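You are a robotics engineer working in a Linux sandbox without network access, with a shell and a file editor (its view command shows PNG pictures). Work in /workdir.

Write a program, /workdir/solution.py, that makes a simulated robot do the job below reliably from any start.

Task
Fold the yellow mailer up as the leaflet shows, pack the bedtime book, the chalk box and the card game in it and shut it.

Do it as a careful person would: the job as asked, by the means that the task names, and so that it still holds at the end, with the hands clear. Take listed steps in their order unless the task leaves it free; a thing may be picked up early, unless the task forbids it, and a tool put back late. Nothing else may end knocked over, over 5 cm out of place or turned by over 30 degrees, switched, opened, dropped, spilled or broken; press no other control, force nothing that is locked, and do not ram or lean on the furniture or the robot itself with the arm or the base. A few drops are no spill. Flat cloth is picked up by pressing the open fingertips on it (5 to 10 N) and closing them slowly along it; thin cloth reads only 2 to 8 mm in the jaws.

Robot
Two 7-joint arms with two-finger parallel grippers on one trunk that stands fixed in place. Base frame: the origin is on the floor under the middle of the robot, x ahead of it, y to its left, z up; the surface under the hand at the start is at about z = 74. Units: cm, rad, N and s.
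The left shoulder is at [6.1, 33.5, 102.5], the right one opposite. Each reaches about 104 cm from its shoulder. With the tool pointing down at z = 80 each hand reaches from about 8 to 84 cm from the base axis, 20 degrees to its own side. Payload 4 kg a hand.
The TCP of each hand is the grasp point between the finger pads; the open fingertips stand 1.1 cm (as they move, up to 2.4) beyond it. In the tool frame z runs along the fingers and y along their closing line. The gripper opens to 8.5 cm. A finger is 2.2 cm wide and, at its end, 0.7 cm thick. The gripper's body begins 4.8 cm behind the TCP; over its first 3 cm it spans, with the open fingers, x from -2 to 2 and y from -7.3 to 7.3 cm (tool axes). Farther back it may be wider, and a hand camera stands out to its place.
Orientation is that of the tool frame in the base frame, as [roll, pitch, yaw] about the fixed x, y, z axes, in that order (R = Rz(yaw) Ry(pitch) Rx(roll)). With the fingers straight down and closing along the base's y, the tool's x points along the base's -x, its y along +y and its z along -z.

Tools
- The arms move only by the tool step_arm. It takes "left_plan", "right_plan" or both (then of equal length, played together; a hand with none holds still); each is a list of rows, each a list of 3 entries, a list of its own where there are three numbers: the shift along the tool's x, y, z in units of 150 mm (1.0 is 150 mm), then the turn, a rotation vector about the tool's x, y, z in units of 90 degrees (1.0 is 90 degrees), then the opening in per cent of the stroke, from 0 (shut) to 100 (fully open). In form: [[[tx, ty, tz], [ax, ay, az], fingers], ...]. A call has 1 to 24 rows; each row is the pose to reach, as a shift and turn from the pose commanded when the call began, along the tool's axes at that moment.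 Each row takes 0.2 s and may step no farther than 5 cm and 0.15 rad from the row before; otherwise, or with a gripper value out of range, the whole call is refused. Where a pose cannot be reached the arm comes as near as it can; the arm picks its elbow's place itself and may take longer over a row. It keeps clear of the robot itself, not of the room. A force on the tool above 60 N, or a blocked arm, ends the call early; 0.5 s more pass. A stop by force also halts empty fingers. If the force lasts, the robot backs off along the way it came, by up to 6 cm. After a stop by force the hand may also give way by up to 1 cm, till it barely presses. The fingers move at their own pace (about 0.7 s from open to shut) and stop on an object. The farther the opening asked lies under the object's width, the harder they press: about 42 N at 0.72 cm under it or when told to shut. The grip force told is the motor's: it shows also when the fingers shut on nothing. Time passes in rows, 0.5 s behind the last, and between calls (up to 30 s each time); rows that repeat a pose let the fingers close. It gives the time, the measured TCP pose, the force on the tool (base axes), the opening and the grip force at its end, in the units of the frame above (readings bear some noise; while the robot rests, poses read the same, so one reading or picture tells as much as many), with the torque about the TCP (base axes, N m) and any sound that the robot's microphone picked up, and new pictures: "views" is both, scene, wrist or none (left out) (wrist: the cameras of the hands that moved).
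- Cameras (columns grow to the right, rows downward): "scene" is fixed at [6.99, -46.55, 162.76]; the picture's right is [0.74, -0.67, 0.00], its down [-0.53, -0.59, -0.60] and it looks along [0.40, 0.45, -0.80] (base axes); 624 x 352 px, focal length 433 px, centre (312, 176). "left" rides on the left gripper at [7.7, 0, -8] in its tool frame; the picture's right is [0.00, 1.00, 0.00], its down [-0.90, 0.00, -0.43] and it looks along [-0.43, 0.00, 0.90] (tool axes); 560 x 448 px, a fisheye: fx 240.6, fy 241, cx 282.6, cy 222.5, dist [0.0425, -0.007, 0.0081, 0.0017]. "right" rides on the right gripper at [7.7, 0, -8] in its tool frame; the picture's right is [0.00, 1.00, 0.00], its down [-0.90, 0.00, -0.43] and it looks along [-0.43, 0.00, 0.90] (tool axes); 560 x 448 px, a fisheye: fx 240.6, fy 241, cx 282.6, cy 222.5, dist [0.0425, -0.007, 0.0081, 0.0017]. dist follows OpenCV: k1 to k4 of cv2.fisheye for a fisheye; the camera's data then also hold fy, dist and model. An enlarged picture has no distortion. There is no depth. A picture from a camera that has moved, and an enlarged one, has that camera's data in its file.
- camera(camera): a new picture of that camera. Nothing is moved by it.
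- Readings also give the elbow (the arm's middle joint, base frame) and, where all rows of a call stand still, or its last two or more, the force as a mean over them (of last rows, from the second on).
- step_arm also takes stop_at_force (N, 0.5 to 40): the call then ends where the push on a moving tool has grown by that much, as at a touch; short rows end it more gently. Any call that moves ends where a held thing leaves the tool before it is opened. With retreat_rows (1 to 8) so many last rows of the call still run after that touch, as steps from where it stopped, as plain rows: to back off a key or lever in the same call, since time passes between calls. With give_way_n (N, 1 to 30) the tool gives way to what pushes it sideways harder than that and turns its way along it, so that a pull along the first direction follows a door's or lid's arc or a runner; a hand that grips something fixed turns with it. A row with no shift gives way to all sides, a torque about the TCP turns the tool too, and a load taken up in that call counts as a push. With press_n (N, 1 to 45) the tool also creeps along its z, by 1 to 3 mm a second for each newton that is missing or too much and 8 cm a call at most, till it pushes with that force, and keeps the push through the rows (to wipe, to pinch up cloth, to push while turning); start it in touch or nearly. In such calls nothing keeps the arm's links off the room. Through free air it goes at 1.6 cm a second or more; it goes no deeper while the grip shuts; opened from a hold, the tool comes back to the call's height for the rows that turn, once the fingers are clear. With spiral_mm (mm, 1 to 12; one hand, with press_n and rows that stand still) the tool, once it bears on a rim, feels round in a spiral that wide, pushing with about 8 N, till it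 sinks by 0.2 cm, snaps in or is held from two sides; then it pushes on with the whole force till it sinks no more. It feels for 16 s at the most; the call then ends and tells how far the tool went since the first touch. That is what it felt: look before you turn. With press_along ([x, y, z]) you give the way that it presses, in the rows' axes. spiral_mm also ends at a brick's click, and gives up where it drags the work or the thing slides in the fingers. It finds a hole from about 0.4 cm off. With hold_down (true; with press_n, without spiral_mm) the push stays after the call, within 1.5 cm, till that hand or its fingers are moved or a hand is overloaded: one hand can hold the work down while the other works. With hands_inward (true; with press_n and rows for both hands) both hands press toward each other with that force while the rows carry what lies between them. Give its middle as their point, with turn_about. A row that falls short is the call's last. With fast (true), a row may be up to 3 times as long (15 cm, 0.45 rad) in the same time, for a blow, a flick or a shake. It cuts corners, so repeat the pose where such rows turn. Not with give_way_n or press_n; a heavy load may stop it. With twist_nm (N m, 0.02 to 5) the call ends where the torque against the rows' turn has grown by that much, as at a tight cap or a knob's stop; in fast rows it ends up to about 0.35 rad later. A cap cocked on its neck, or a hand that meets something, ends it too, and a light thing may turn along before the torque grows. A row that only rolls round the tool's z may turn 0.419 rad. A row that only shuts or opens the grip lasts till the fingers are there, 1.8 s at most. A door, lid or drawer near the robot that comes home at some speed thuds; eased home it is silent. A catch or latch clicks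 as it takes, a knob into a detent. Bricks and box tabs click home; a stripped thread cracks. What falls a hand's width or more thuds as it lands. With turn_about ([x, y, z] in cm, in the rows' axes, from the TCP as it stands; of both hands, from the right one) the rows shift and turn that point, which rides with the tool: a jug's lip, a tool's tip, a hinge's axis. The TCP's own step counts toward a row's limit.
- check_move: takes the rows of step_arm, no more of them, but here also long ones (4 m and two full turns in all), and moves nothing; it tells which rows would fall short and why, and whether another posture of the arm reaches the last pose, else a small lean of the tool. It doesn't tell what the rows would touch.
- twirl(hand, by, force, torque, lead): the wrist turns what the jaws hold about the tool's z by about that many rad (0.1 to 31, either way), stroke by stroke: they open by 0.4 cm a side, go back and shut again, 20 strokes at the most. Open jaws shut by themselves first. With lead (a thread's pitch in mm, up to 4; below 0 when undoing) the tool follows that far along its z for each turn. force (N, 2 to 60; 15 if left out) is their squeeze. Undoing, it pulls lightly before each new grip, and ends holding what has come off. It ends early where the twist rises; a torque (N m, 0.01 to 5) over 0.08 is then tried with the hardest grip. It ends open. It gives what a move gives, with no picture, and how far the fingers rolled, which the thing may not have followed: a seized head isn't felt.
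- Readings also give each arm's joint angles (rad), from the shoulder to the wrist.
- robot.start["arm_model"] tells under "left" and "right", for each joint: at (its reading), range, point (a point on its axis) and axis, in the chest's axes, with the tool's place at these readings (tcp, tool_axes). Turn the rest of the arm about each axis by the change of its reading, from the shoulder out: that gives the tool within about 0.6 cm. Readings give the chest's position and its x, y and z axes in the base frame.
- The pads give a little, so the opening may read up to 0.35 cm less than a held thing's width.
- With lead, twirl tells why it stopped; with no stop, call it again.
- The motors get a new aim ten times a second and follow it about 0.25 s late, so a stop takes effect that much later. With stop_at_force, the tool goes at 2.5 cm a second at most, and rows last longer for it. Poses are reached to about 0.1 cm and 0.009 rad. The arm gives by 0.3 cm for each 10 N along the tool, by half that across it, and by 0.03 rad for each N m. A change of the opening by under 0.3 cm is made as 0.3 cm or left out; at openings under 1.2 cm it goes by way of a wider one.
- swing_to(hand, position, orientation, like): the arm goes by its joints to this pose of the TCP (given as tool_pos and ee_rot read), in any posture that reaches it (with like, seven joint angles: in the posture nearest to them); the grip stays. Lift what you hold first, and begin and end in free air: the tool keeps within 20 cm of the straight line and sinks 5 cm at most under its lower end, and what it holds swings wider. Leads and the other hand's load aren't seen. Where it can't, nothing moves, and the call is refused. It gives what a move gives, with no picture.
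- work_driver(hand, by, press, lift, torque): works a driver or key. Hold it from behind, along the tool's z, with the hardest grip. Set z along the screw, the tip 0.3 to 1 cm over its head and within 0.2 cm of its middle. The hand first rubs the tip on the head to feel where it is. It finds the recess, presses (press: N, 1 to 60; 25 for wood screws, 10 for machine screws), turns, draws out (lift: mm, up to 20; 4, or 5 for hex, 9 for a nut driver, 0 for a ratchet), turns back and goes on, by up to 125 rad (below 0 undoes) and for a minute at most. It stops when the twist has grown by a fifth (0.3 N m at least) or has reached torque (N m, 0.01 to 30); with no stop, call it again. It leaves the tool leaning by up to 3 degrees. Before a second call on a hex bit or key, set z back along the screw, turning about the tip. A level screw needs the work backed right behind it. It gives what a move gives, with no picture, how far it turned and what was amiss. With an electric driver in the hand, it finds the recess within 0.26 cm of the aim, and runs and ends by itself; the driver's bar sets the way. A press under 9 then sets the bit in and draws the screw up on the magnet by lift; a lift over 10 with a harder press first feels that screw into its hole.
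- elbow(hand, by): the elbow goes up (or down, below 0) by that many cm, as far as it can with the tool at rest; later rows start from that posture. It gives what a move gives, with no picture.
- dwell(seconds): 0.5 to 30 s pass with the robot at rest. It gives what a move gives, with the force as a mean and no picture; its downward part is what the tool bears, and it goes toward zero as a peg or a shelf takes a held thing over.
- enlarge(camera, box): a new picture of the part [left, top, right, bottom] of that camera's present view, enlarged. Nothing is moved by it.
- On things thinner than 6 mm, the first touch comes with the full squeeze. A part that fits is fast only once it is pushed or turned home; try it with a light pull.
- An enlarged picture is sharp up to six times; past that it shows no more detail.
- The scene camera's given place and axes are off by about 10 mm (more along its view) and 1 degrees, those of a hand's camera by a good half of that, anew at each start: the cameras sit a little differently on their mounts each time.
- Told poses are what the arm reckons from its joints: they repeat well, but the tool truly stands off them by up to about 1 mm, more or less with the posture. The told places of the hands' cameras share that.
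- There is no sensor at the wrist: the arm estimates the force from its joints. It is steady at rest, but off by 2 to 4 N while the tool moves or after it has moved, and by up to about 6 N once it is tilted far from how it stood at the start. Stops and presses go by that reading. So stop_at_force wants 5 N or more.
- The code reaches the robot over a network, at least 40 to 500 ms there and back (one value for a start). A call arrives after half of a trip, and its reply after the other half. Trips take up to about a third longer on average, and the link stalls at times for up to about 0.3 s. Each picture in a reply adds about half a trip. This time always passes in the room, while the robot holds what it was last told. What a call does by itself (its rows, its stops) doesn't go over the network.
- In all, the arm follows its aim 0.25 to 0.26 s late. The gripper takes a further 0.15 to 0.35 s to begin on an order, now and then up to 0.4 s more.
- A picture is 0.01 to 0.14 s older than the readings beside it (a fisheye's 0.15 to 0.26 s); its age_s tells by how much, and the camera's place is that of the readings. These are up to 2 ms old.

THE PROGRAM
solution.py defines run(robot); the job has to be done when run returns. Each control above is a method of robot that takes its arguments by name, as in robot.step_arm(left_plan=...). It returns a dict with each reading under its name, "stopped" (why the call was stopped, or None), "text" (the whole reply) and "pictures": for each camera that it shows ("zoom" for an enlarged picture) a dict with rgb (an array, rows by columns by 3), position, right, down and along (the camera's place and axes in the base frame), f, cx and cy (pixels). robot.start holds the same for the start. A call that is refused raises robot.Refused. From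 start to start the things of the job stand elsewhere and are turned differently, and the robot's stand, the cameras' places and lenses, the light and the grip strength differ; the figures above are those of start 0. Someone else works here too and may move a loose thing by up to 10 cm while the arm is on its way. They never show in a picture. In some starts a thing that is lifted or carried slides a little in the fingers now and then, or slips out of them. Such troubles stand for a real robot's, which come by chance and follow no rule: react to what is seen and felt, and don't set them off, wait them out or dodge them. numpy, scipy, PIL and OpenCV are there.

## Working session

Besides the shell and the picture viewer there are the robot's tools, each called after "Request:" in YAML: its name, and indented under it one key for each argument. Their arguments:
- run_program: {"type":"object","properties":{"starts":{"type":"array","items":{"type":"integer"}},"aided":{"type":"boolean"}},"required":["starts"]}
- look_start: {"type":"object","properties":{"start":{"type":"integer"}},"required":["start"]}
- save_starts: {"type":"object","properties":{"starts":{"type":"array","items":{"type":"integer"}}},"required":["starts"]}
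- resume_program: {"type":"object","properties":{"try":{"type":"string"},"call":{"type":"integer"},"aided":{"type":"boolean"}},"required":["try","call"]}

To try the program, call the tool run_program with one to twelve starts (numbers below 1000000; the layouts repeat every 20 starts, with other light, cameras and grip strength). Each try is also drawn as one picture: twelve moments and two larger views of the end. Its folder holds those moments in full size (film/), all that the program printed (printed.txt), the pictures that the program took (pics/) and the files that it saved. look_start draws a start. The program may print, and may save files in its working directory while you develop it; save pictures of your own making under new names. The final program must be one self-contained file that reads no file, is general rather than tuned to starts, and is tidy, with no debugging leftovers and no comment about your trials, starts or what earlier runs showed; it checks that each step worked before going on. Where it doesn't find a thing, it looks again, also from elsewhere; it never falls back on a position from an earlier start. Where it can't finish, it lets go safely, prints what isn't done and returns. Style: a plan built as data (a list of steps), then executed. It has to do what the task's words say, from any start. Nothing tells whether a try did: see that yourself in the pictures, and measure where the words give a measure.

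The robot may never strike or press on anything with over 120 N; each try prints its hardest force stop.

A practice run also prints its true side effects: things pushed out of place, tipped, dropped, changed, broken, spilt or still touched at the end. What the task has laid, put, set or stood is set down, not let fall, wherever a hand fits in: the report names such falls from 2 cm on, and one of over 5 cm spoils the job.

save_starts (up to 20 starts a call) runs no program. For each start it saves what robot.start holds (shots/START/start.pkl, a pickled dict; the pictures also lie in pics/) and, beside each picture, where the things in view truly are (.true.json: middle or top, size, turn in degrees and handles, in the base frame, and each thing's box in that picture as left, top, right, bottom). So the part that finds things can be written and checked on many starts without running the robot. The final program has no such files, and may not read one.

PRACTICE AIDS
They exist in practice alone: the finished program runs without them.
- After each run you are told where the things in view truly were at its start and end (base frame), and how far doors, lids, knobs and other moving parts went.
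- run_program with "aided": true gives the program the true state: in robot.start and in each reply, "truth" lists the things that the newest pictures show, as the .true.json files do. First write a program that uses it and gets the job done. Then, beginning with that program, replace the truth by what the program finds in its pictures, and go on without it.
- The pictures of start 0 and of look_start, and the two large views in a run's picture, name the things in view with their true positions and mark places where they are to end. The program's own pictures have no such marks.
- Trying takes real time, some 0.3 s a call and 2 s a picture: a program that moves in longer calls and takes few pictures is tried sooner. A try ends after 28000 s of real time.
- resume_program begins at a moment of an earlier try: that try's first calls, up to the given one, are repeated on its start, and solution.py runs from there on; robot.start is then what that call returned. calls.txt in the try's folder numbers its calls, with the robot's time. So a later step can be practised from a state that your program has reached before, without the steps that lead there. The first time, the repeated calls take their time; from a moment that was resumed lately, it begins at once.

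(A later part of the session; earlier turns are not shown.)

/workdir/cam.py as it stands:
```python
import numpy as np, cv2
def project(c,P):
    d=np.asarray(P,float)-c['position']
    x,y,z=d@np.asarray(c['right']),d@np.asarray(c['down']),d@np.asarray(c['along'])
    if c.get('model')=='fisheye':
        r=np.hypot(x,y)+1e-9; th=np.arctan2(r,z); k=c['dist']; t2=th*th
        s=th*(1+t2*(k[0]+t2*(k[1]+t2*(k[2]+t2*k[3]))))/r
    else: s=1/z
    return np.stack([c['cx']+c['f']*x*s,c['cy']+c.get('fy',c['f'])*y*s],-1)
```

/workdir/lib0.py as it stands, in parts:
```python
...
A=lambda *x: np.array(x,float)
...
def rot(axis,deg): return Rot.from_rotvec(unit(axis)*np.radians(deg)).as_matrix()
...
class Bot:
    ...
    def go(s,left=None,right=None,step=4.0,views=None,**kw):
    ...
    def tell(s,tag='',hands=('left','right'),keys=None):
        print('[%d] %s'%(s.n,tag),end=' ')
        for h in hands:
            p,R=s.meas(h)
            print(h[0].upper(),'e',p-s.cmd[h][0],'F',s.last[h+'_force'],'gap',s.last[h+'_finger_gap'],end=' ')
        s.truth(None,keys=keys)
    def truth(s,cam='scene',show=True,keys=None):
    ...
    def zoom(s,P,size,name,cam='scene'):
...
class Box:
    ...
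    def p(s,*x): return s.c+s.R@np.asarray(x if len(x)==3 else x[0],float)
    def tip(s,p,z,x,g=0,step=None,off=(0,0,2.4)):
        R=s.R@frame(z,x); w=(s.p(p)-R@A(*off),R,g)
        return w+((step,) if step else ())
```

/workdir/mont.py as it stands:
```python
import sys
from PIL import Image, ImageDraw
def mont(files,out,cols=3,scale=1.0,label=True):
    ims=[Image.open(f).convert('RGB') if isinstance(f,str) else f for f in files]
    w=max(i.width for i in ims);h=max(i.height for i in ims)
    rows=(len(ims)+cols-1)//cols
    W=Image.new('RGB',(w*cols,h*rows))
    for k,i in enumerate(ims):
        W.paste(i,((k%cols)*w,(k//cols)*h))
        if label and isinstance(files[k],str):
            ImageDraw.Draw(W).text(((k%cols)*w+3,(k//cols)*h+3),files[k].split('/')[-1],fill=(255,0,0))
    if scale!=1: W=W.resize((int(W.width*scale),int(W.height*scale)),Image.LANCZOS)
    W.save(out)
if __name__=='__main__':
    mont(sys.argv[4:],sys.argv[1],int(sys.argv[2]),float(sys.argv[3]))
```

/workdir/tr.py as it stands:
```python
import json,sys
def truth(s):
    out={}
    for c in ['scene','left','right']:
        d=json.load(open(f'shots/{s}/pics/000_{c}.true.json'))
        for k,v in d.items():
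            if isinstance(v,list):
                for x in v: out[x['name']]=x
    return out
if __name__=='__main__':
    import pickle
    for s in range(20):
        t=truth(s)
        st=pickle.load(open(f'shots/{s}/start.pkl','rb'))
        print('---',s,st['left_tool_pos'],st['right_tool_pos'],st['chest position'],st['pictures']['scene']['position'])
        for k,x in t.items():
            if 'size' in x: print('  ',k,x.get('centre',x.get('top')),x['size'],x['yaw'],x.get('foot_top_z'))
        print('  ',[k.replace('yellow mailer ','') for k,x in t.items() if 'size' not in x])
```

Request:
run_program:
  starts: [9]
  aided: true

```text
start 9: the program ran to its end; ended at 57 s after 42 calls; force stops 0; side effects: parcel is still touched; picture: runs/007_start9/film.png
truly, at the start (base frame, cm): yellow mailer middle [47.4, 17.8, 74.1], turned -91.0 degrees; bedtime book middle [53.2, -14.7, 75.3], turned -48.0 degrees; yellow mailer inside top [47.8, 17.8, 74.3], turned -91.0 degrees; chalk box middle [59.1, -21.3, 75.3], turned -138.0 degrees; card game middle [65.0, -27.8, 75.3], turned -138.0 degrees; yellow mailer left outer wall middle [47.5, 31.3, 74.1], turned to 0.0 degrees (shut 90.0, open 0.0); yellow mailer back wall middle [57.2, 17.7, 74.1], turned to -0.0 degrees (shut 90.0, open 0.0); yellow mailer left back ear middle [57.2, 30.0, 74.1], turned to 0.0 degrees (shut 90.0, open 0.0); yellow mailer left wall top middle [47.6, 35.3, 74.1], turned to 0.0 degrees (shut 90.0, open 0.0); yellow mailer front wall middle [37.6, 17.9, 74.1], turned to 0.0 degrees (shut 90.0, open 0.0); yellow mailer left front ear middle [37.8, 30.2, 74.1], turned to -0.0 degrees (shut 90.0, open 0.0); yellow mailer left inner wall middle [47.6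, 39.2, 74.1], turned to 0.0 degrees (shut 90.0, open 0.0); yellow mailer lid middle [66.8, 17.6, 74.1], turned to -0.0 degrees (shut 90.0, open 0.0); yellow mailer left lid wing middle [66.9, 29.1, 74.1], turned to 0.0 degrees (shut 90.0, open 0.0); yellow mailer right inner wall middle [47.2, -3.6, 74.1], turned to 0.0 degrees (shut 90.0, open 0.0); yellow mailer right outer wall middle [47.3, 4.3, 74.1], turned to 0.0 degrees (shut 90.0, open 0.0)
truly, at the end (base frame, cm): yellow mailer middle [47.6, 18.2, 74.1], turned -92.0 degrees; bedtime book middle [53.2, -14.7, 75.3], turned -48.0 degrees; yellow mailer inside top [48.0, 18.2, 74.3], turned -92.0 degrees; chalk box middle [59.1, -21.3, 75.3], turned -138.0 degrees; card game middle [65.0, -27.8, 75.3], turned -138.0 degrees; yellow mailer right front ear middle [37.6, 6.3, 74.8], turned to 13.2 degrees (shut 90.0, open 0.0); yellow mailer front wall middle [37.8, 18.5, 74.1], turned to 0.0 degrees (shut 90.0, open 0.0); yellow mailer left outer wall middle [48.0, 31.7, 74.2], turned to 0.0 degrees (shut 90.0, open 0.0); yellow mailer right outer wall middle [47.2, 4.7, 74.2], turned to 0.0 degrees (shut 90.0, open 0.0); yellow mailer left front ear middle [38.3, 30.7, 74.2], turned to 0.0 degrees (shut 90.0, open 0.0); yellow mailer right wall top middle [47.1, 0.7, 74.2], turned to -0.0 degrees (shut 90.0, open 0.0); yellow mailer back wall middle [57.4, 17.9, 74.1], turned to -0.0 degrees (shut 90.0, open 0.0); yellow mailer right inner wall middle [47.0, -3.2, 74.2], turned to -0.0 degrees (shut 90.0, open 0.0); yellow mailer left wall top middle [48.1, 35.7, 74.2], turned to -0.0 degrees (shut 90.0, open 0.0); yellow mailer left back ear middle [57.6, 30.2, 74.2], turned to 0.0 degrees (shut 90.0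, open 0.0); yellow mailer left inner wall middle [48.2, 39.6, 74.2], turned to -0.0 degrees (shut 90.0, open 0.0)
truly, parts that move: yellow mailer left outer wall turns from 90 (shut) to 0 (open) degrees: 0 at the start, 0 to 0 on the way, 0 at the end; yellow mailer back wall turns from 90 (shut) to 0 (open) degrees: -0 at the start, -0 to -0 on the way, -0 at the end; yellow mailer left back ear turns from 90 (shut) to 0 (open) degrees: 0 at the start, 0 to 0 on the way, 0 at the end; yellow mailer left wall top turns from 90 (shut) to 0 (open) degrees: 0 at the start, 0 to 0 on the way, -0 at the end; yellow mailer front wall turns from 90 (shut) to 0 (open) degrees: 0 at the start, 0 to 0.3 on the way, 0 at the end; yellow mailer left front ear turns from 90 (shut) to 0 (open) degrees: -0 at the start, -0 to -0 on the way, 0 at the end; yellow mailer left inner wall turns from 90 (shut) to 0 (open) degrees: 0 at the start, 0 to 0 on the way, -0 at the end; yellow mailer lid turns from 90 (shut) to 0 (open) degrees: -0 at the start, -0 to -0 on the way, -0 at the end
```

```bash
cd /workdir; ./lg
```

```text
/workdir/runs/007_start9/ 05:11:45
T ([47.4, 17.8, 74.1], -91.0, 0) 
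[1]  L e [ 0.05 -0.04 -0.03] F [0.4, 1.3, 0.3] gap 0.0 R e [-0.12  0.    0.  ] F [1.0, -1.0, -0.1] gap 0.0 T ([47.4, 17.8, 74.1], -91.0, 0) 
[2] press L e [ 0.03 -0.09  0.78] F [-3.5, 3.3, 19.1] gap 0.0 R e [-0.11 -0.03  0.05] F [0.9, -0.8, -0.1] gap 0.0 T ([47.4, 17.8, 74.1], -91.0, 0) 
back
[3] down R e [-0.   -0.19  0.19] F [0.5, -3.7, 3.3] gap 0.0 T ([47.4, 17.8, 74.1], -91.0, 0) 
[4] v -15.00 R e [ 0.01 -0.27  0.2 ] F [0.2, -6.4, 6.0] gap 0.0 T ([47.4, 17.8, 74.1], -91.0, 0) 
[5] v -14.85 R e [ 0.01 -0.39  0.2 ] F [0.8, -7.9, 6.4] gap 0.0 T ([47.4, 17.8, 74.1], -91.0, 0) 
[6] v -14.70 R e [-0.   -0.5   0.19] F [0.1, -9.4, 7.2] gap 0.0 T ([47.4, 17.8, 74.1], -91.0, 0) 
[7] v -14.55 R e [-0.01 -0.63  0.19] F [0.8, -10.9, 7.5] gap 0.0 T ([47.4, 17.8, 74.1], -91.0, 0) 
[8] a 5 R e [-0.01 -0.62 -0.23] F [0.6, -9.4, 0.3] gap 0.0 T ([47.4, 17.8, 74.1], -91.0, 0) fw=0 rfe=0
[9] a 15 R e [-0.07 -0.58 -0.19] F [-0.9, -8.7, 0.9] gap 0.0 T ([47.4, 17.9, 74.1], -91.0, 0) rfe=9
[10] a 40 R e [-0.08 -0.63  0.11] F [-0.3, -11.5, 4.8] gap 0.0 T ([47.4, 17.9, 74.1], -91.0, 0) rfe=34
[11] rel R e [-0.08  0.    0.05] F [-0.5, -1.3, -0.1] gap 0.0 T ([47.4, 17.9, 74.1], -91.0, 0) rfe=11
[12] flat R e [-0.09 -0.03  0.07] F [0.0, -1.5, 0.3] gap 0.0 T ([47.4, 17.9, 74.1], -91.0, 0) rfe=9
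pad tilt 8
[13] down R e [-0.05 -0.06  0.12] F [0.2, -2.1, 2.0] gap 8.51 T ([47.4, 17.9, 74.1], -91.0, 0) rfe=9
[14] v -15.00 R e [-0.05 -0.02  0.12] F [0.9, -3.6, 1.9] gap 8.51 T ([47.4, 17.9, 74.1], -91.0, 0) rfe=9
[15] v -14.85 R e [-0.04 -0.14  0.11] F [1.0, -6.6, 2.3] gap 8.51 T ([47.4, 17.9, 74.1], -91.0, 0) rfe=9
[16] v -14.70 R e [-0.05 -0.28  0.1 ] F [1.1, -8.2, 3.0] gap 8.51 T ([47.4, 17.9, 74.1], -91.0, 0) rfe=9
[17] v -14.55 R e [-0.05 -0.42  0.08] F [-0.1, -9.6, 4.0] gap 8.57 T ([47.4, 17.9, 74.1], -91.0, 0) rfe=9
[18] a 5 R e [-0.04 -0.39 -0.06] F [1.8, -8.0, 0.8] gap 8.57 T ([47.4, 17.9, 74.1], -91.0, 0) rfe=12
[19] a 15 R e [-0.04 -0.31 -0.04] F [1.5, -6.4, 2.2] gap 8.51 T ([47.4, 17.9, 74.1], -91.0, 0) rfe=21
[20] a 40 R e [-0.09 -0.11  0.01] F [1.8, -3.6, -0.2] gap 8.51 T ([47.4, 17.9, 74.1], -91.0, 0) rfe=44
[21] rel R e [-0.06 -0.01  0.07] F [0.6, -1.5, -0.2] gap 8.47 T ([47.4, 17.9, 74.1], -91.0, 0) rfe=17
[22] flat R e [-0.04 -0.01  0.05] F [1.3, -0.7, 0.2] gap 0.0 T ([47.4, 17.9, 74.1], -91.0, 0) rfe=12
back lean over 8
[23] down R e [-0.06 -0.56  0.16] F [-2.4, -10.9, 4.9] gap 0.0 T ([47.4, 17.9, 74.1], -91.0, 0) rfe=12
[24] v -15.00 R e [-0.06 -0.84  0.16] F [-2.1, -15.2, 6.2] gap 0.0 T ([47.4, 17.9, 74.1], -91.0, 0) rfe=12
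[25] v -14.85 R e [-0.06 -0.8   0.19] F [-1.4, -13.6, 7.0] gap 0.0 T ([47.5, 18.1, 74.1], -91.0, 0) rfe=12
[26] v -14.70 R e [-0.06 -0.94  0.19] F [-0.3, -15.5, 6.9] gap 0.0 T ([47.5, 18.1, 74.1], -91.0, 0) rfe=12
[27] v -14.55 R e [-0.07 -0.87  0.18] F [-2.4, -15.2, 7.6] gap 0.0 T ([47.6, 18.2, 74.1], -92.0, 0) rfe=12
[28] a 5 R e [-0.09 -0.85 -0.07] F [-1.9, -13.3, 3.4] gap 0.0 T ([47.6, 18.2, 74.1], -92.0, 0) rfe=14
[29] a 15 R e [-0.08 -0.68  0.06] F [-1.3, -11.3, 3.8] gap 0.0 T ([47.6, 18.2, 74.1], -92.0, 0) rfe=24
[30] a 40 R e [-0.03 -0.14  0.11] F [-0.1, -3.4, 3.5] gap 0.0 T ([47.6, 18.2, 74.1], -92.0, 0) rfe=51
[31] rel R e [-0.12  0.04  0.12] F [0.9, -0.9, 0.0] gap 0.0 T ([47.6, 18.2, 74.1], -92.0, 0) rfe=21
[32] flat R e [-0.05  0.03  0.1 ] F [1.0, -0.3, -0.1] gap 0.0 T ([47.6, 18.2, 74.1], -92.0, 0) rfe=13
back lean away 40
[33] down R e [-0.07 -0.01  0.03] F [0.4, -0.8, -1.2] gap 0.0 T ([47.6, 18.2, 74.1], -92.0, 0) rfe=13
[34] v -15.00 R e [-0.05 -0.09  0.07] F [-0.1, -2.6, 0.3] gap 0.0 T ([47.6, 18.2, 74.1], -92.0, 0) rfe=12
[35] v -14.85 R e [-0.07 -0.24  0.04] F [-0.6, -7.0, 1.0] gap 0.0 T ([47.6, 18.2, 74.1], -92.0, 0) rfe=12
[36] v -14.70 R e [-0.07 -0.39  0.04] F [-1.2, -10.9, 1.9] gap 0.0 T ([47.6, 18.2, 74.1], -92.0, 0) rfe=12
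[37] v -14.55 R e [-0.07 -0.54  0.04] F [-2.1, -13.4, 2.5] gap 0.0 T ([47.6, 18.2, 74.1], -92.0, 0) rfe=12
[38] a 5 R e [-0.06 -0.41  0.05] F [-0.8, -10.3, 1.0] gap 0.0 T ([47.6, 18.2, 74.1], -92.0, 0) rfe=17
[39] a 15 R e [-0.03 -0.19  0.07] F [-0.2, -8.0, 0.8] gap 0.0 T ([47.6, 18.2, 74.1], -92.0, 0) rfe=26
[40] a 40 R e [-0.04  0.04  0.04] F [0.0, -3.4, -3.5] gap 0.0 T ([47.6, 18.2, 74.1], -92.0, 0) fw=0 rfe=46
[41] rel R e [-0.08  0.02  0.05] F [-0.1, -2.7, 0.7] gap 0.0 T ([47.6, 18.2, 74.1], -92.0, 0) fw=0 rfe=19
[42] flat R e [-0.02  0.04  0.13] F [-0.4, -0.7, -2.0] gap 0.0 T ([47.6, 18.2, 74.1], -92.0, 0) rfe=13
```

```bash
cd /workdir; cat > e.py <<'E'
def run(robot):
    b=Bot(robot); t=b.truth(None); m=t['yellow mailer']; B=Box(m['centre'],m['yaw'])
    D=(0,0,-1); RR=['right']
    ZL=(0,-0.3,-0.95)
    X=(-1,0,0)
    b.go(left=[B.tip((-2,7,2),ZL,(-1,0,0),0)],right=[B.tip((-9,-17,8),D,X,0),B.tip((-9,-17,1),D,X,0)]); b.tell()
    b.go(left=[B.tip((-2,7,-0.5),ZL,(-1,0,0),0,0.4)]); b.tell('press')
    T=lambda v,h,st=0.5:B.tip((-9,v,h),D,X,0,st,(0,0.7,2.4))
    zt=-0.2; r=5.2
    arc=lambda a,r,z0=0.15,st=1.5:T(-9.5-r*np.cos(np.radians(a))-(0.15*np.sin(np.radians(a))),z0+r*np.sin(np.radians(a))-min(0,0.15*np.cos(np.radians(a))),st)
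    b.go(right=[T(-16,0.6,2),T(-16,zt,0.3),T(-14.7,zt,0.3)]+[arc(a,r,zt) for a in range(5,61,5)]); b.tell('up',RR)
    b.go(right=[arc(10,5)]); b.tell('rel',RR)
    for top,hold in((90,0),(90,0),(90,20),(120,0),(150,0),(150,0),(170,0),(178,0)):
        b.go(right=[arc(a,4.6) for a in list(range(30,top,15))+[top]*(1+hold)]); b.tell('top %d'%top,RR)
        b.go(right=[arc(a,4.6) for a in range(top-15,20,-15)]); b.tell('rel',RR)
    b.go(right=[(None,None,None)]*24); b.tell('later',RR)
    b.zoom(B.p(-6,-8,4),20,'b')
    b.go(right=[T(-14,7,3),T(-3,7,3),T(-3,3,3)])
    for a in (90,70,50,30,10):
        b.go(right=[B.tip((-9,-9.5-4.6*np.cos(np.radians(a))+0.2,0.3+4.6*np.sin(np.radians(a))),D,X,0,1,(0,-0.7,2.4))]); b.tell('back %d'%a,RR)
        b.go(right=[T(-5,4.6,2)]); b.tell('rel',RR)
E
cat lib0.py e.py > solution.py
```

```text
(no output)
```

Request:
run_program:
  starts: [9]
  aided: true

```text
start 9: the program ran to its end; ended at 73 s after 35 calls; force stops 0; side effects: parcel is still touched; picture: runs/008_start9/film.png
truly, at the start (base frame, cm): yellow mailer middle [47.4, 17.8, 74.1], turned -91.0 degrees; bedtime book middle [53.2, -14.7, 75.3], turned -48.0 degrees; yellow mailer inside top [47.8, 17.8, 74.3], turned -91.0 degrees; chalk box middle [59.1, -21.3, 75.3], turned -138.0 degrees; card game middle [65.0, -27.8, 75.3], turned -138.0 degrees; yellow mailer left outer wall middle [47.5, 31.3, 74.1], turned to 0.0 degrees (shut 90.0, open 0.0); yellow mailer back wall middle [57.2, 17.7, 74.1], turned to -0.0 degrees (shut 90.0, open 0.0); yellow mailer left back ear middle [57.2, 30.0, 74.1], turned to 0.0 degrees (shut 90.0, open 0.0); yellow mailer left wall top middle [47.6, 35.3, 74.1], turned to 0.0 degrees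 (shut 90.0, open 0.0); yellow mailer front wall middle [37.6, 17.9, 74.1], turned to 0.0 degrees (shut 90.0, open 0.0); yellow mailer left front ear middle [37.8, 30.2, 74.1], turned to -0.0 degrees (shut 90.0, open 0.0); yellow mailer left inner wall middle [47.6, 39.2, 74.1], turned to 0.0 degrees (shut 90.0, open 0.0); yellow mailer lid middle [66.8, 17.6, 74.1], turned to -0.0 degrees (shut 90.0, open 0.0); yellow mailer left lid wing middle [66.9, 29.1, 74.1], turned to 0.0 degrees (shut 90.0, open 0.0); yellow mailer right inner wall middle [47.2, -3.6, 74.1], turned to 0.0 degrees (shut 90.0, open 0.0); yellow mailer right outer wall middle [47.3, 4.3, 74.1], turned to 0.0 degrees (shut 90.0, open 0.0)
truly, at the end (base frame, cm): yellow mailer middle [47.5, 18.1, 74.1], turned -91.0 degrees; bedtime book middle [53.2, -14.7, 75.3], turned -48.0 degrees; yellow mailer inside top [47.9, 18.0, 74.3], turned -91.0 degrees; chalk box middle [59.1, -21.3, 75.3], turned -138.0 degrees; card game middle [65.0, -27.8, 75.3], turned -138.0 degrees; yellow mailer left outer wall middle [47.8, 31.6, 74.2], turned to 0.0 degrees (shut 90.0, open 0.0); yellow mailer right front ear middle [37.5, 6.7, 75.9], turned to 40.4 degrees (shut 90.0, open 0.0); yellow mailer front wall middle [37.7, 18.3, 74.1], turned to 0.0 degrees (shut 90.0, open 0.0); yellow mailer left front ear middle [38.1, 30.6, 74.2], turned to 0.0 degrees (shut 90.0, open 0.0); yellow mailer left wall top middle [47.9, 35.5, 74.2], turned to -0.0 degrees (shut 90.0, open 0.0); yellow mailer left back ear middle [57.5, 30.1, 74.2], turned to 0.0 degrees (shut 90.0, open 0.0); yellow mailer right outer wall middle [47.2, 4.6, 74.2], turned to 0.0 degrees (shut 90.0, open 0.0); yellow mailer back wall middle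 [57.3, 17.8, 74.1], turned to -0.0 degrees (shut 90.0, open 0.0); yellow mailer left inner wall middle [48.0, 39.5, 74.2], turned to -0.0 degrees (shut 90.0, open 0.0); yellow mailer right wall top middle [47.1, 0.6, 74.2], turned to -0.0 degrees (shut 90.0, open 0.0); yellow mailer right inner wall middle [47.0, -3.3, 74.2], turned to -0.0 degrees (shut 90.0, open 0.0)
truly, parts that move: yellow mailer left outer wall turns from 90 (shut) to 0 (open) degrees: 0 at the start, 0 to 0 on the way, 0 at the end; yellow mailer back wall turns from 90 (shut) to 0 (open) degrees: -0 at the start, -0 to -0 on the way, -0 at the end; yellow mailer left back ear turns from 90 (shut) to 0 (open) degrees: 0 at the start, 0 to 0 on the way, 0 at the end; yellow mailer left wall top turns from 90 (shut) to 0 (open) degrees: 0 at the start, 0 to 0 on the way, -0 at the end; yellow mailer front wall turns from 90 (shut) to 0 (open) degrees: 0 at the start, 0 to 0 on the way, 0 at the end; yellow mailer left front ear turns from 90 (shut) to 0 (open) degrees: -0 at the start, -0 to -0 on the way, 0 at the end; yellow mailer left inner wall turns from 90 (shut) to 0 (open) degrees: 0 at the start, 0 to 0 on the way, -0 at the end; yellow mailer lid turns from 90 (shut) to 0 (open) degrees: -0 at the start, -0 to -0 on the way, -0 at the end
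```

```bash
cd /workdir; ./lg
```

```text
/workdir/runs/008_start9/ 05:14:51
T ([47.4, 17.8, 74.1], -91.0, 0) 
[1]  L e [ 0.   -0.07 -0.05] F [1.0, 1.3, 0.1] gap 0.0 R e [-0.08  0.02 -0.06] F [1.2, -1.1, 0.3] gap 0.0 T ([47.4, 17.8, 74.1], -91.0, 0) 
[2] press L e [ 0.03 -0.07  0.78] F [-3.2, 2.8, 19.1] gap 0.0 R e [-0.09 -0.02  0.01] F [1.0, -1.3, 0.3] gap 0.0 T ([47.4, 17.8, 74.1], -91.0, 0) 
[3] up R e [-0.11 -0.44  0.35] F [-1.0, -8.1, 8.4] gap 0.0 T ([47.4, 17.8, 74.1], -91.0, 0) rfe=54
[4] rel R e [-0.13 -0.39 -0.01] F [0.3, -7.5, 0.6] gap 0.0 T ([47.4, 18.0, 74.1], -91.0, 0) rfe=10
[5] top 90 R e [-0.11  0.26  0.92] F [-2.0, -3.1, 14.0] gap 0.0 T ([47.4, 18.0, 74.1], -91.0, 0) rfe=88
[6] rel R e [-0.1  -0.69  0.14] F [-0.3, -11.6, 7.0] gap 0.0 T ([47.4, 18.0, 74.1], -91.0, 0) rfe=30
[7] top 90 R e [-0.04  0.05  0.56] F [-1.0, -1.5, 8.8] gap 0.0 T ([47.5, 18.0, 74.1], -91.0, 0) rfe=88
[8] rel R e [-0.03 -0.66  0.18] F [1.2, -13.2, 7.5] gap 0.0 T ([47.5, 18.0, 74.1], -91.0, 0) rfe=30
[10] top 90 R e [0.02 0.08 0.55] F [1.2, -2.4, 7.9] gap 0.0 T ([47.5, 18.0, 74.1], -91.0, 0) rfe=88
[11] rel R e [-0.01 -0.63  0.2 ] F [-0.9, -11.2, 7.0] gap 0.0 T ([47.5, 18.0, 74.1], -91.0, 0) rfe=30
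[12] top 120 R e [0.03 0.31 0.52] F [2.2, 2.7, 7.9] gap 0.0 T ([47.5, 18.0, 74.1], -91.0, 0) rfe=117
[13] rel R e [-0.08 -0.82  0.22] F [-2.2, -14.6, 9.1] gap 0.0 T ([47.5, 18.1, 74.1], -91.0, 0) rfe=31
[14] top 150 R e [-0.09 -0.03  0.03] F [1.4, -2.5, 1.1] gap 0.0 T ([47.5, 18.1, 74.1], -91.0, 0) rfe=145
[15] rel R e [-0.07  0.03  0.06] F [2.9, -1.7, -1.0] gap 0.0 T ([47.5, 18.1, 74.1], -91.0, 0) rfe=73
[16] top 150 R e [-0.05 -0.02 -0.02] F [0.7, -1.5, 0.3] gap 0.0 T ([47.5, 18.1, 74.1], -91.0, 0) rfe=146
[17] rel R e [-0.12 -0.02  0.04] F [-0.7, -2.4, 1.1] gap 0.0 T ([47.5, 18.1, 74.1], -91.0, 0) rfe=76
[18] top 170 R e [-0.07  0.02  0.07] F [-0.1, -1.7, 0.8] gap 0.0 T ([47.5, 18.1, 74.1], -91.0, 0) rfe=167
[19] rel R e [-0.08 -0.02  0.02] F [0.3, -0.7, -1.5] gap 0.0 T ([47.5, 18.1, 74.1], -91.0, 0) rfe=85
[20] top 178 R e [-0.08 -0.05  0.35] F [-0.9, -2.7, 6.0] gap 0.0 T ([47.5, 18.1, 74.1], -91.0, 0) rfe=172
[21] rel R e [-0.1  -0.04  0.02] F [1.4, -2.0, -0.7] gap 0.0 T ([47.5, 18.1, 74.1], -91.0, 0) rfe=90
[22] later R e [-0.09 -0.01  0.07] F [1.2, -1.6, -0.9] gap 0.0 T ([47.5, 18.1, 74.1], -91.0, 0) rfe=90
[26] back 90 R e [-0.1  -0.01  0.02] F [1.6, 0.2, -0.9] gap 0.0 T ([47.5, 18.1, 74.1], -91.0, 0) rfe=82
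[27] rel R e [-0.09  0.05  0.  ] F [-0.2, -1.0, 0.0] gap 0.0 T ([47.5, 18.1, 74.1], -91.0, 0) rfe=82
[28] back 70 R e [-0.07  0.02  0.02] F [0.7, -0.1, 0.0] gap 0.0 T ([47.5, 18.1, 74.1], -91.0, 0) rfe=67
[29] rel R e [0.03 0.06 0.04] F [-0.4, -0.9, 0.5] gap 0.0 T ([47.5, 18.1, 74.1], -91.0, 0) rfe=70
[30] back 50 R e [ 0.02 -0.02  0.04] F [0.2, -0.1, 0.0] gap 0.0 T ([47.5, 18.1, 74.1], -91.0, 0) rfe=50
[31] rel R e [-0.02 -0.05 -0.03] F [2.0, -1.9, -1.9] gap 0.0 T ([47.5, 18.1, 74.1], -91.0, 0) rfe=70
[32] back 30 R e [-0.01 -0.04  0.04] F [-0.3, 0.2, -1.6] gap 0.0 T ([47.5, 18.1, 74.1], -91.0, 0) rfe=31
[33] rel R e [-0.03 -0.04  0.02] F [1.2, 0.3, -0.5] gap 0.0 T ([47.5, 18.1, 74.1], -91.0, 0) rfe=63
[34] back 10 R e [-0.02  0.01  0.02] F [2.1, -1.2, 1.0] gap 0.0 T ([47.5, 18.1, 74.1], -91.0, 0) rfe=10
[35] rel R e [-0.13  0.07 -0.05] F [-0.2, -1.9, 0.7] gap 0.0 T ([47.5, 18.1, 74.1], -91.0, 0) rfe=40
```

```bash
cd /workdir
python3 - <<'E'
import pickle,numpy as np,cv2
from cam import project
from mont import mont
from PIL import Image
S=2.6
X,Y=np.meshgrid(np.arange(115,0,-1/S),np.arange(85,-65,-1/S),indexing='ij')
ims=[]
for s in range(20):
    c=pickle.load(open(f'shots/{s}/start.pkl','rb'))['pictures']['scene']
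    uv=project(c,np.stack([X,Y,0*X+74],-1)).astype(np.float32)-0.5
    im=cv2.remap(c['rgb'],uv[...,0],uv[...,1],cv2.INTER_LINEAR)
    for x in range(10,115,10):
        for y in range(-60,85,10): cv2.circle(im,(int((85-y)*S),int((115-x)*S)),2 if (y==0 or x==50) else 1,(255,0,0),-1)
    cv2.putText(im,str(s),(3,15),0,0.6,(0,255,0),2)
    ims.append(Image.fromarray(im))
mont(ims,'pics/m.png',5)
E
```

```text
(no output)
```

View /workdir/pics/m.png

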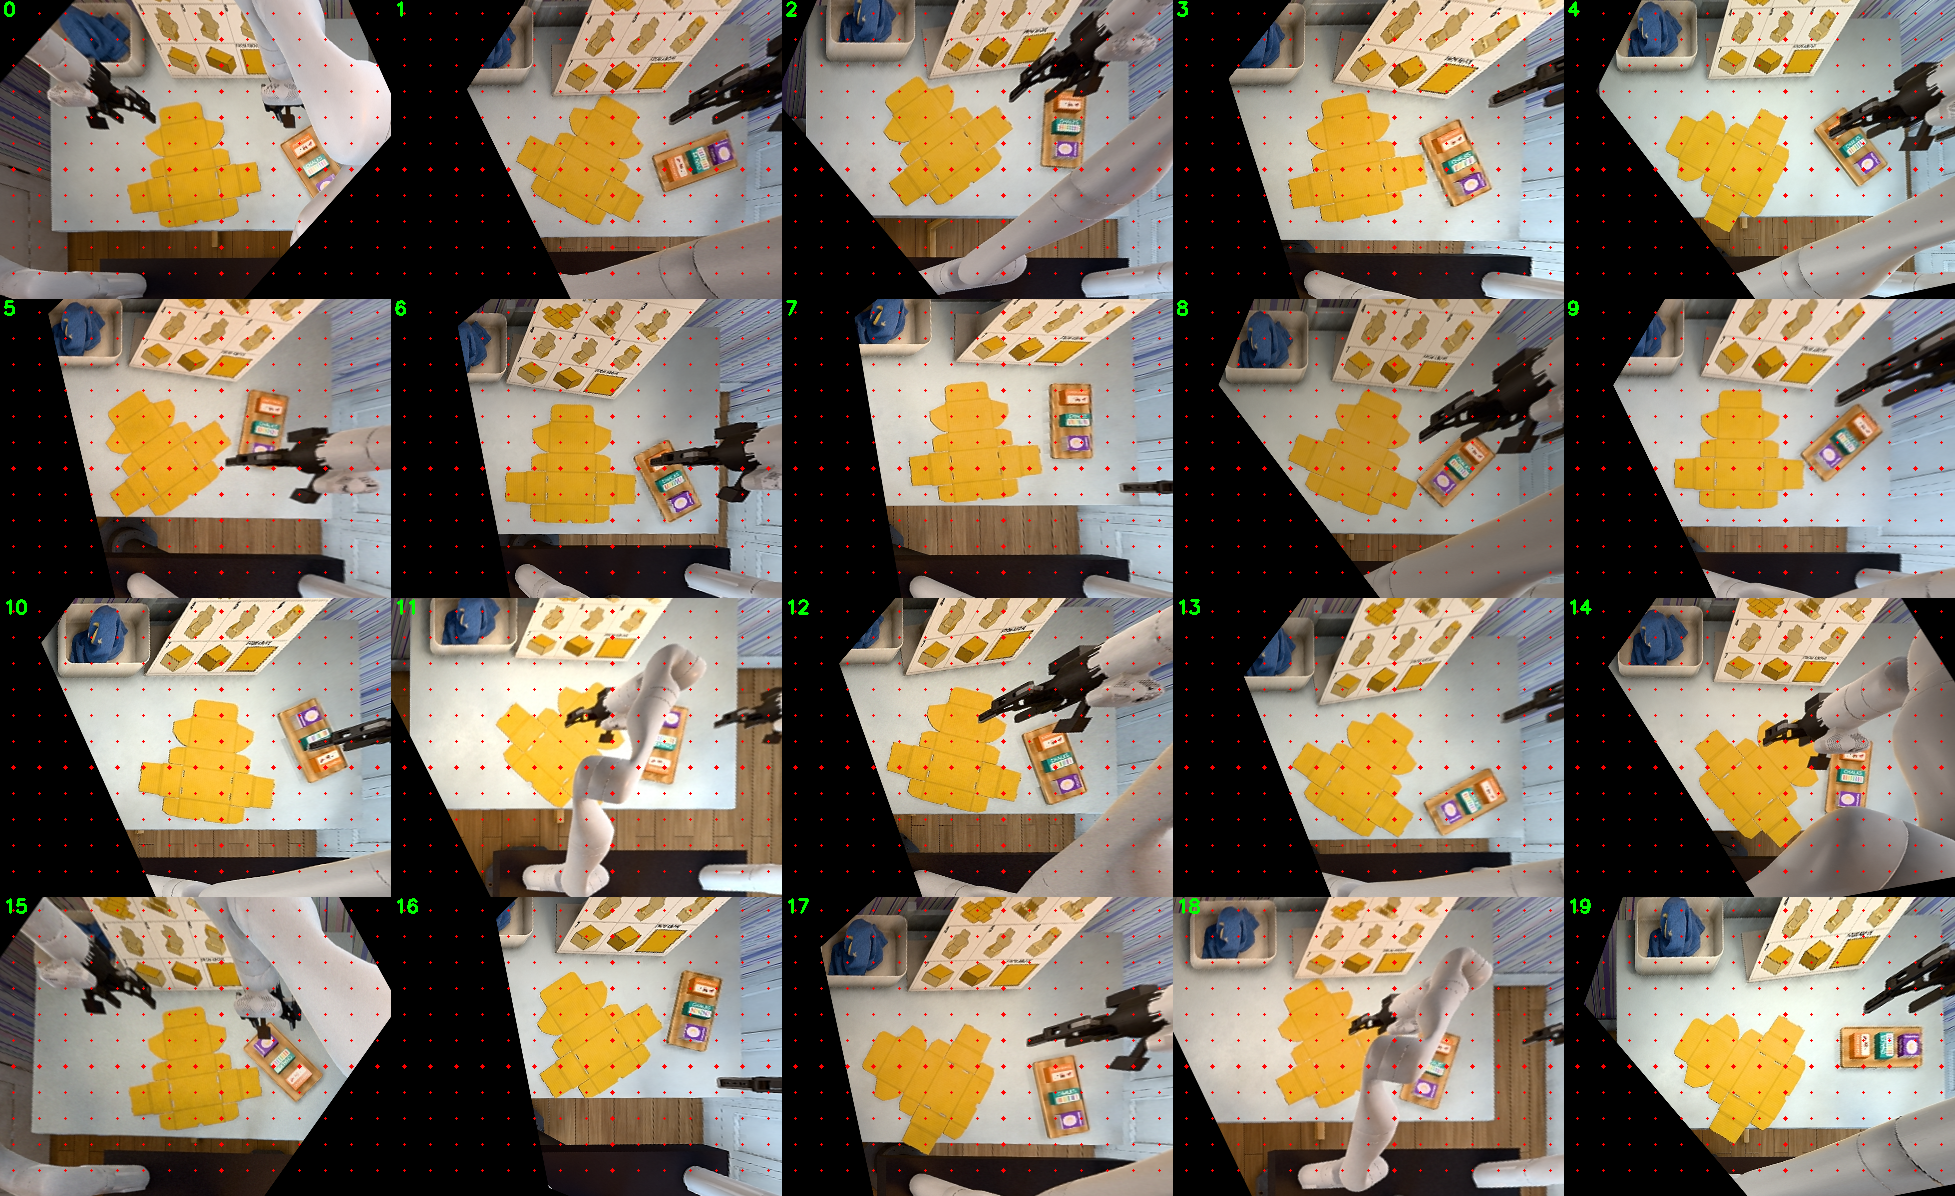

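```bash
cd /workdir; cat > e.py <<'E'
def run(robot):
    b=Bot(robot); t=b.truth(None); m=t['yellow mailer']; B=Box(m['centre'],m['yaw'])
    D=(0,0,-1); LL=['left']
    ZR=(0,0.5,-0.866); X=(-1,0,0)
    cs=lambda a:(np.cos(np.radians(a)),np.sin(np.radians(a)))
    b.go(right=[B.tip((3.5,-7,2),ZR,X,0)],left=[B.tip((-15.3,5,8),D,X,0),B.tip((-15.3,5,1),D,X,0)]); b.tell()
    b.go(right=[B.tip((3.5,-7,-0.3),ZR,X,0,0.5)]); b.tell('press')
    T=lambda u,h,st=0.5:B.tip((u,5,h),D,X,0,st,(-1.1,0,2.4))
    zt=-0.2
    def arc(a,r,z0=0.15,st=1.5):
        c,s=cs(a); return T(-6.15-r*c-0.15*s,z0+r*s-min(0,0.15*c),st)
    b.go(left=[T(-14,zt,0.4),T(-13.3,zt,0.3)]); b.tell('down',LL)
    for u in(-13.1,-12.9,-12.7): b.go(left=[T(u,zt)]); b.tell('u%.1f'%u,LL)
    b.go(left=[arc(a,6.6,zt) for a in range(5,31,5)]); b.tell('30',LL)
    b.go(left=[arc(a,6.8,zt) for a in range(40,71,10)]); b.tell('70',LL)
    b.go(left=[arc(80,6),arc(90,5.5)]); b.tell('90',LL)
    b.go(left=[arc(60,5.5),T(-14,2,2)]); b.tell('rel',LL)
    b.go(left=[arc(50,6.8,-1),arc(70,6.8,-1)]+[arc(a,5.5) for a in (90,110,130,150,170,178)]); b.tell('178',LL)
    b.go(left=[arc(a,5.5) for a in (160,130,100,70,50)]); b.tell('rel',LL)
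    # wing
    b.go(left=[B.tip((-10,5,11),D,X,0),B.tip((10,17,10),D,(0,-1,0),0)])
    T=lambda v,h,st=0.5:B.tip((20.5,v,h),D,(0,-1,0),0,st,(1.1,0,2.4))
    b.go(left=[T(16,1,3),T(16,zt,0.4),T(15.1,zt,0.3)]); b.tell('down',LL)
    for v in(14.9,14.7,14.5): b.go(left=[T(v,zt)]); b.tell('v%.1f'%v,LL)
    def arc(a,r,z0=0.15,st=1.5):
        c,s=cs(a); return T(8.7+r*c+0.15*s,z0+r*s,st)
    b.go(left=[arc(a,5.8,zt) for a in range(5,31,5)]); b.tell('30',LL)
    b.go(left=[arc(a,6.0,zt) for a in range(40,71,10)]); b.tell('70',LL)
    b.go(left=[T(15,5,3),T(15,9,3)]); b.tell('rel',LL)
    G=lambda u,z,g,a=0:B.tip((u,8.7,z),rot((0,-1,0),a)@A(0,0,-1),X,g,1.5,(0,0,1.4))
    b.go(left=[B.tip((20,11,9),D,X,100),B.tip((20,11,1),D,X,100,2),G(20,4.5,100),G(20,5,0)]+[(None,None,0)]*5); b.tell('grip',LL)
    for a in (10,20,30,45,60,75,90):
        p=A(6.15,0,0.15)+rot((0,-1,0),a)@A(20-6.15,0,4.85)
        b.go(left=[G(p[0],p[2],0,min(a,30))]); b.tell('a%d'%a,LL)
    b.zoom(B.p(5,0,8),45,'a')
    b.go(left=[(None,None,100)]*4+[B.tip((p[0],20,p[2]+10),D,X,100)]); b.tell('rel',LL)
    b.zoom(B.p(5,0,8),45,'b')
E
cat lib0.py e.py > solution.py
```

```text
(no output)
```

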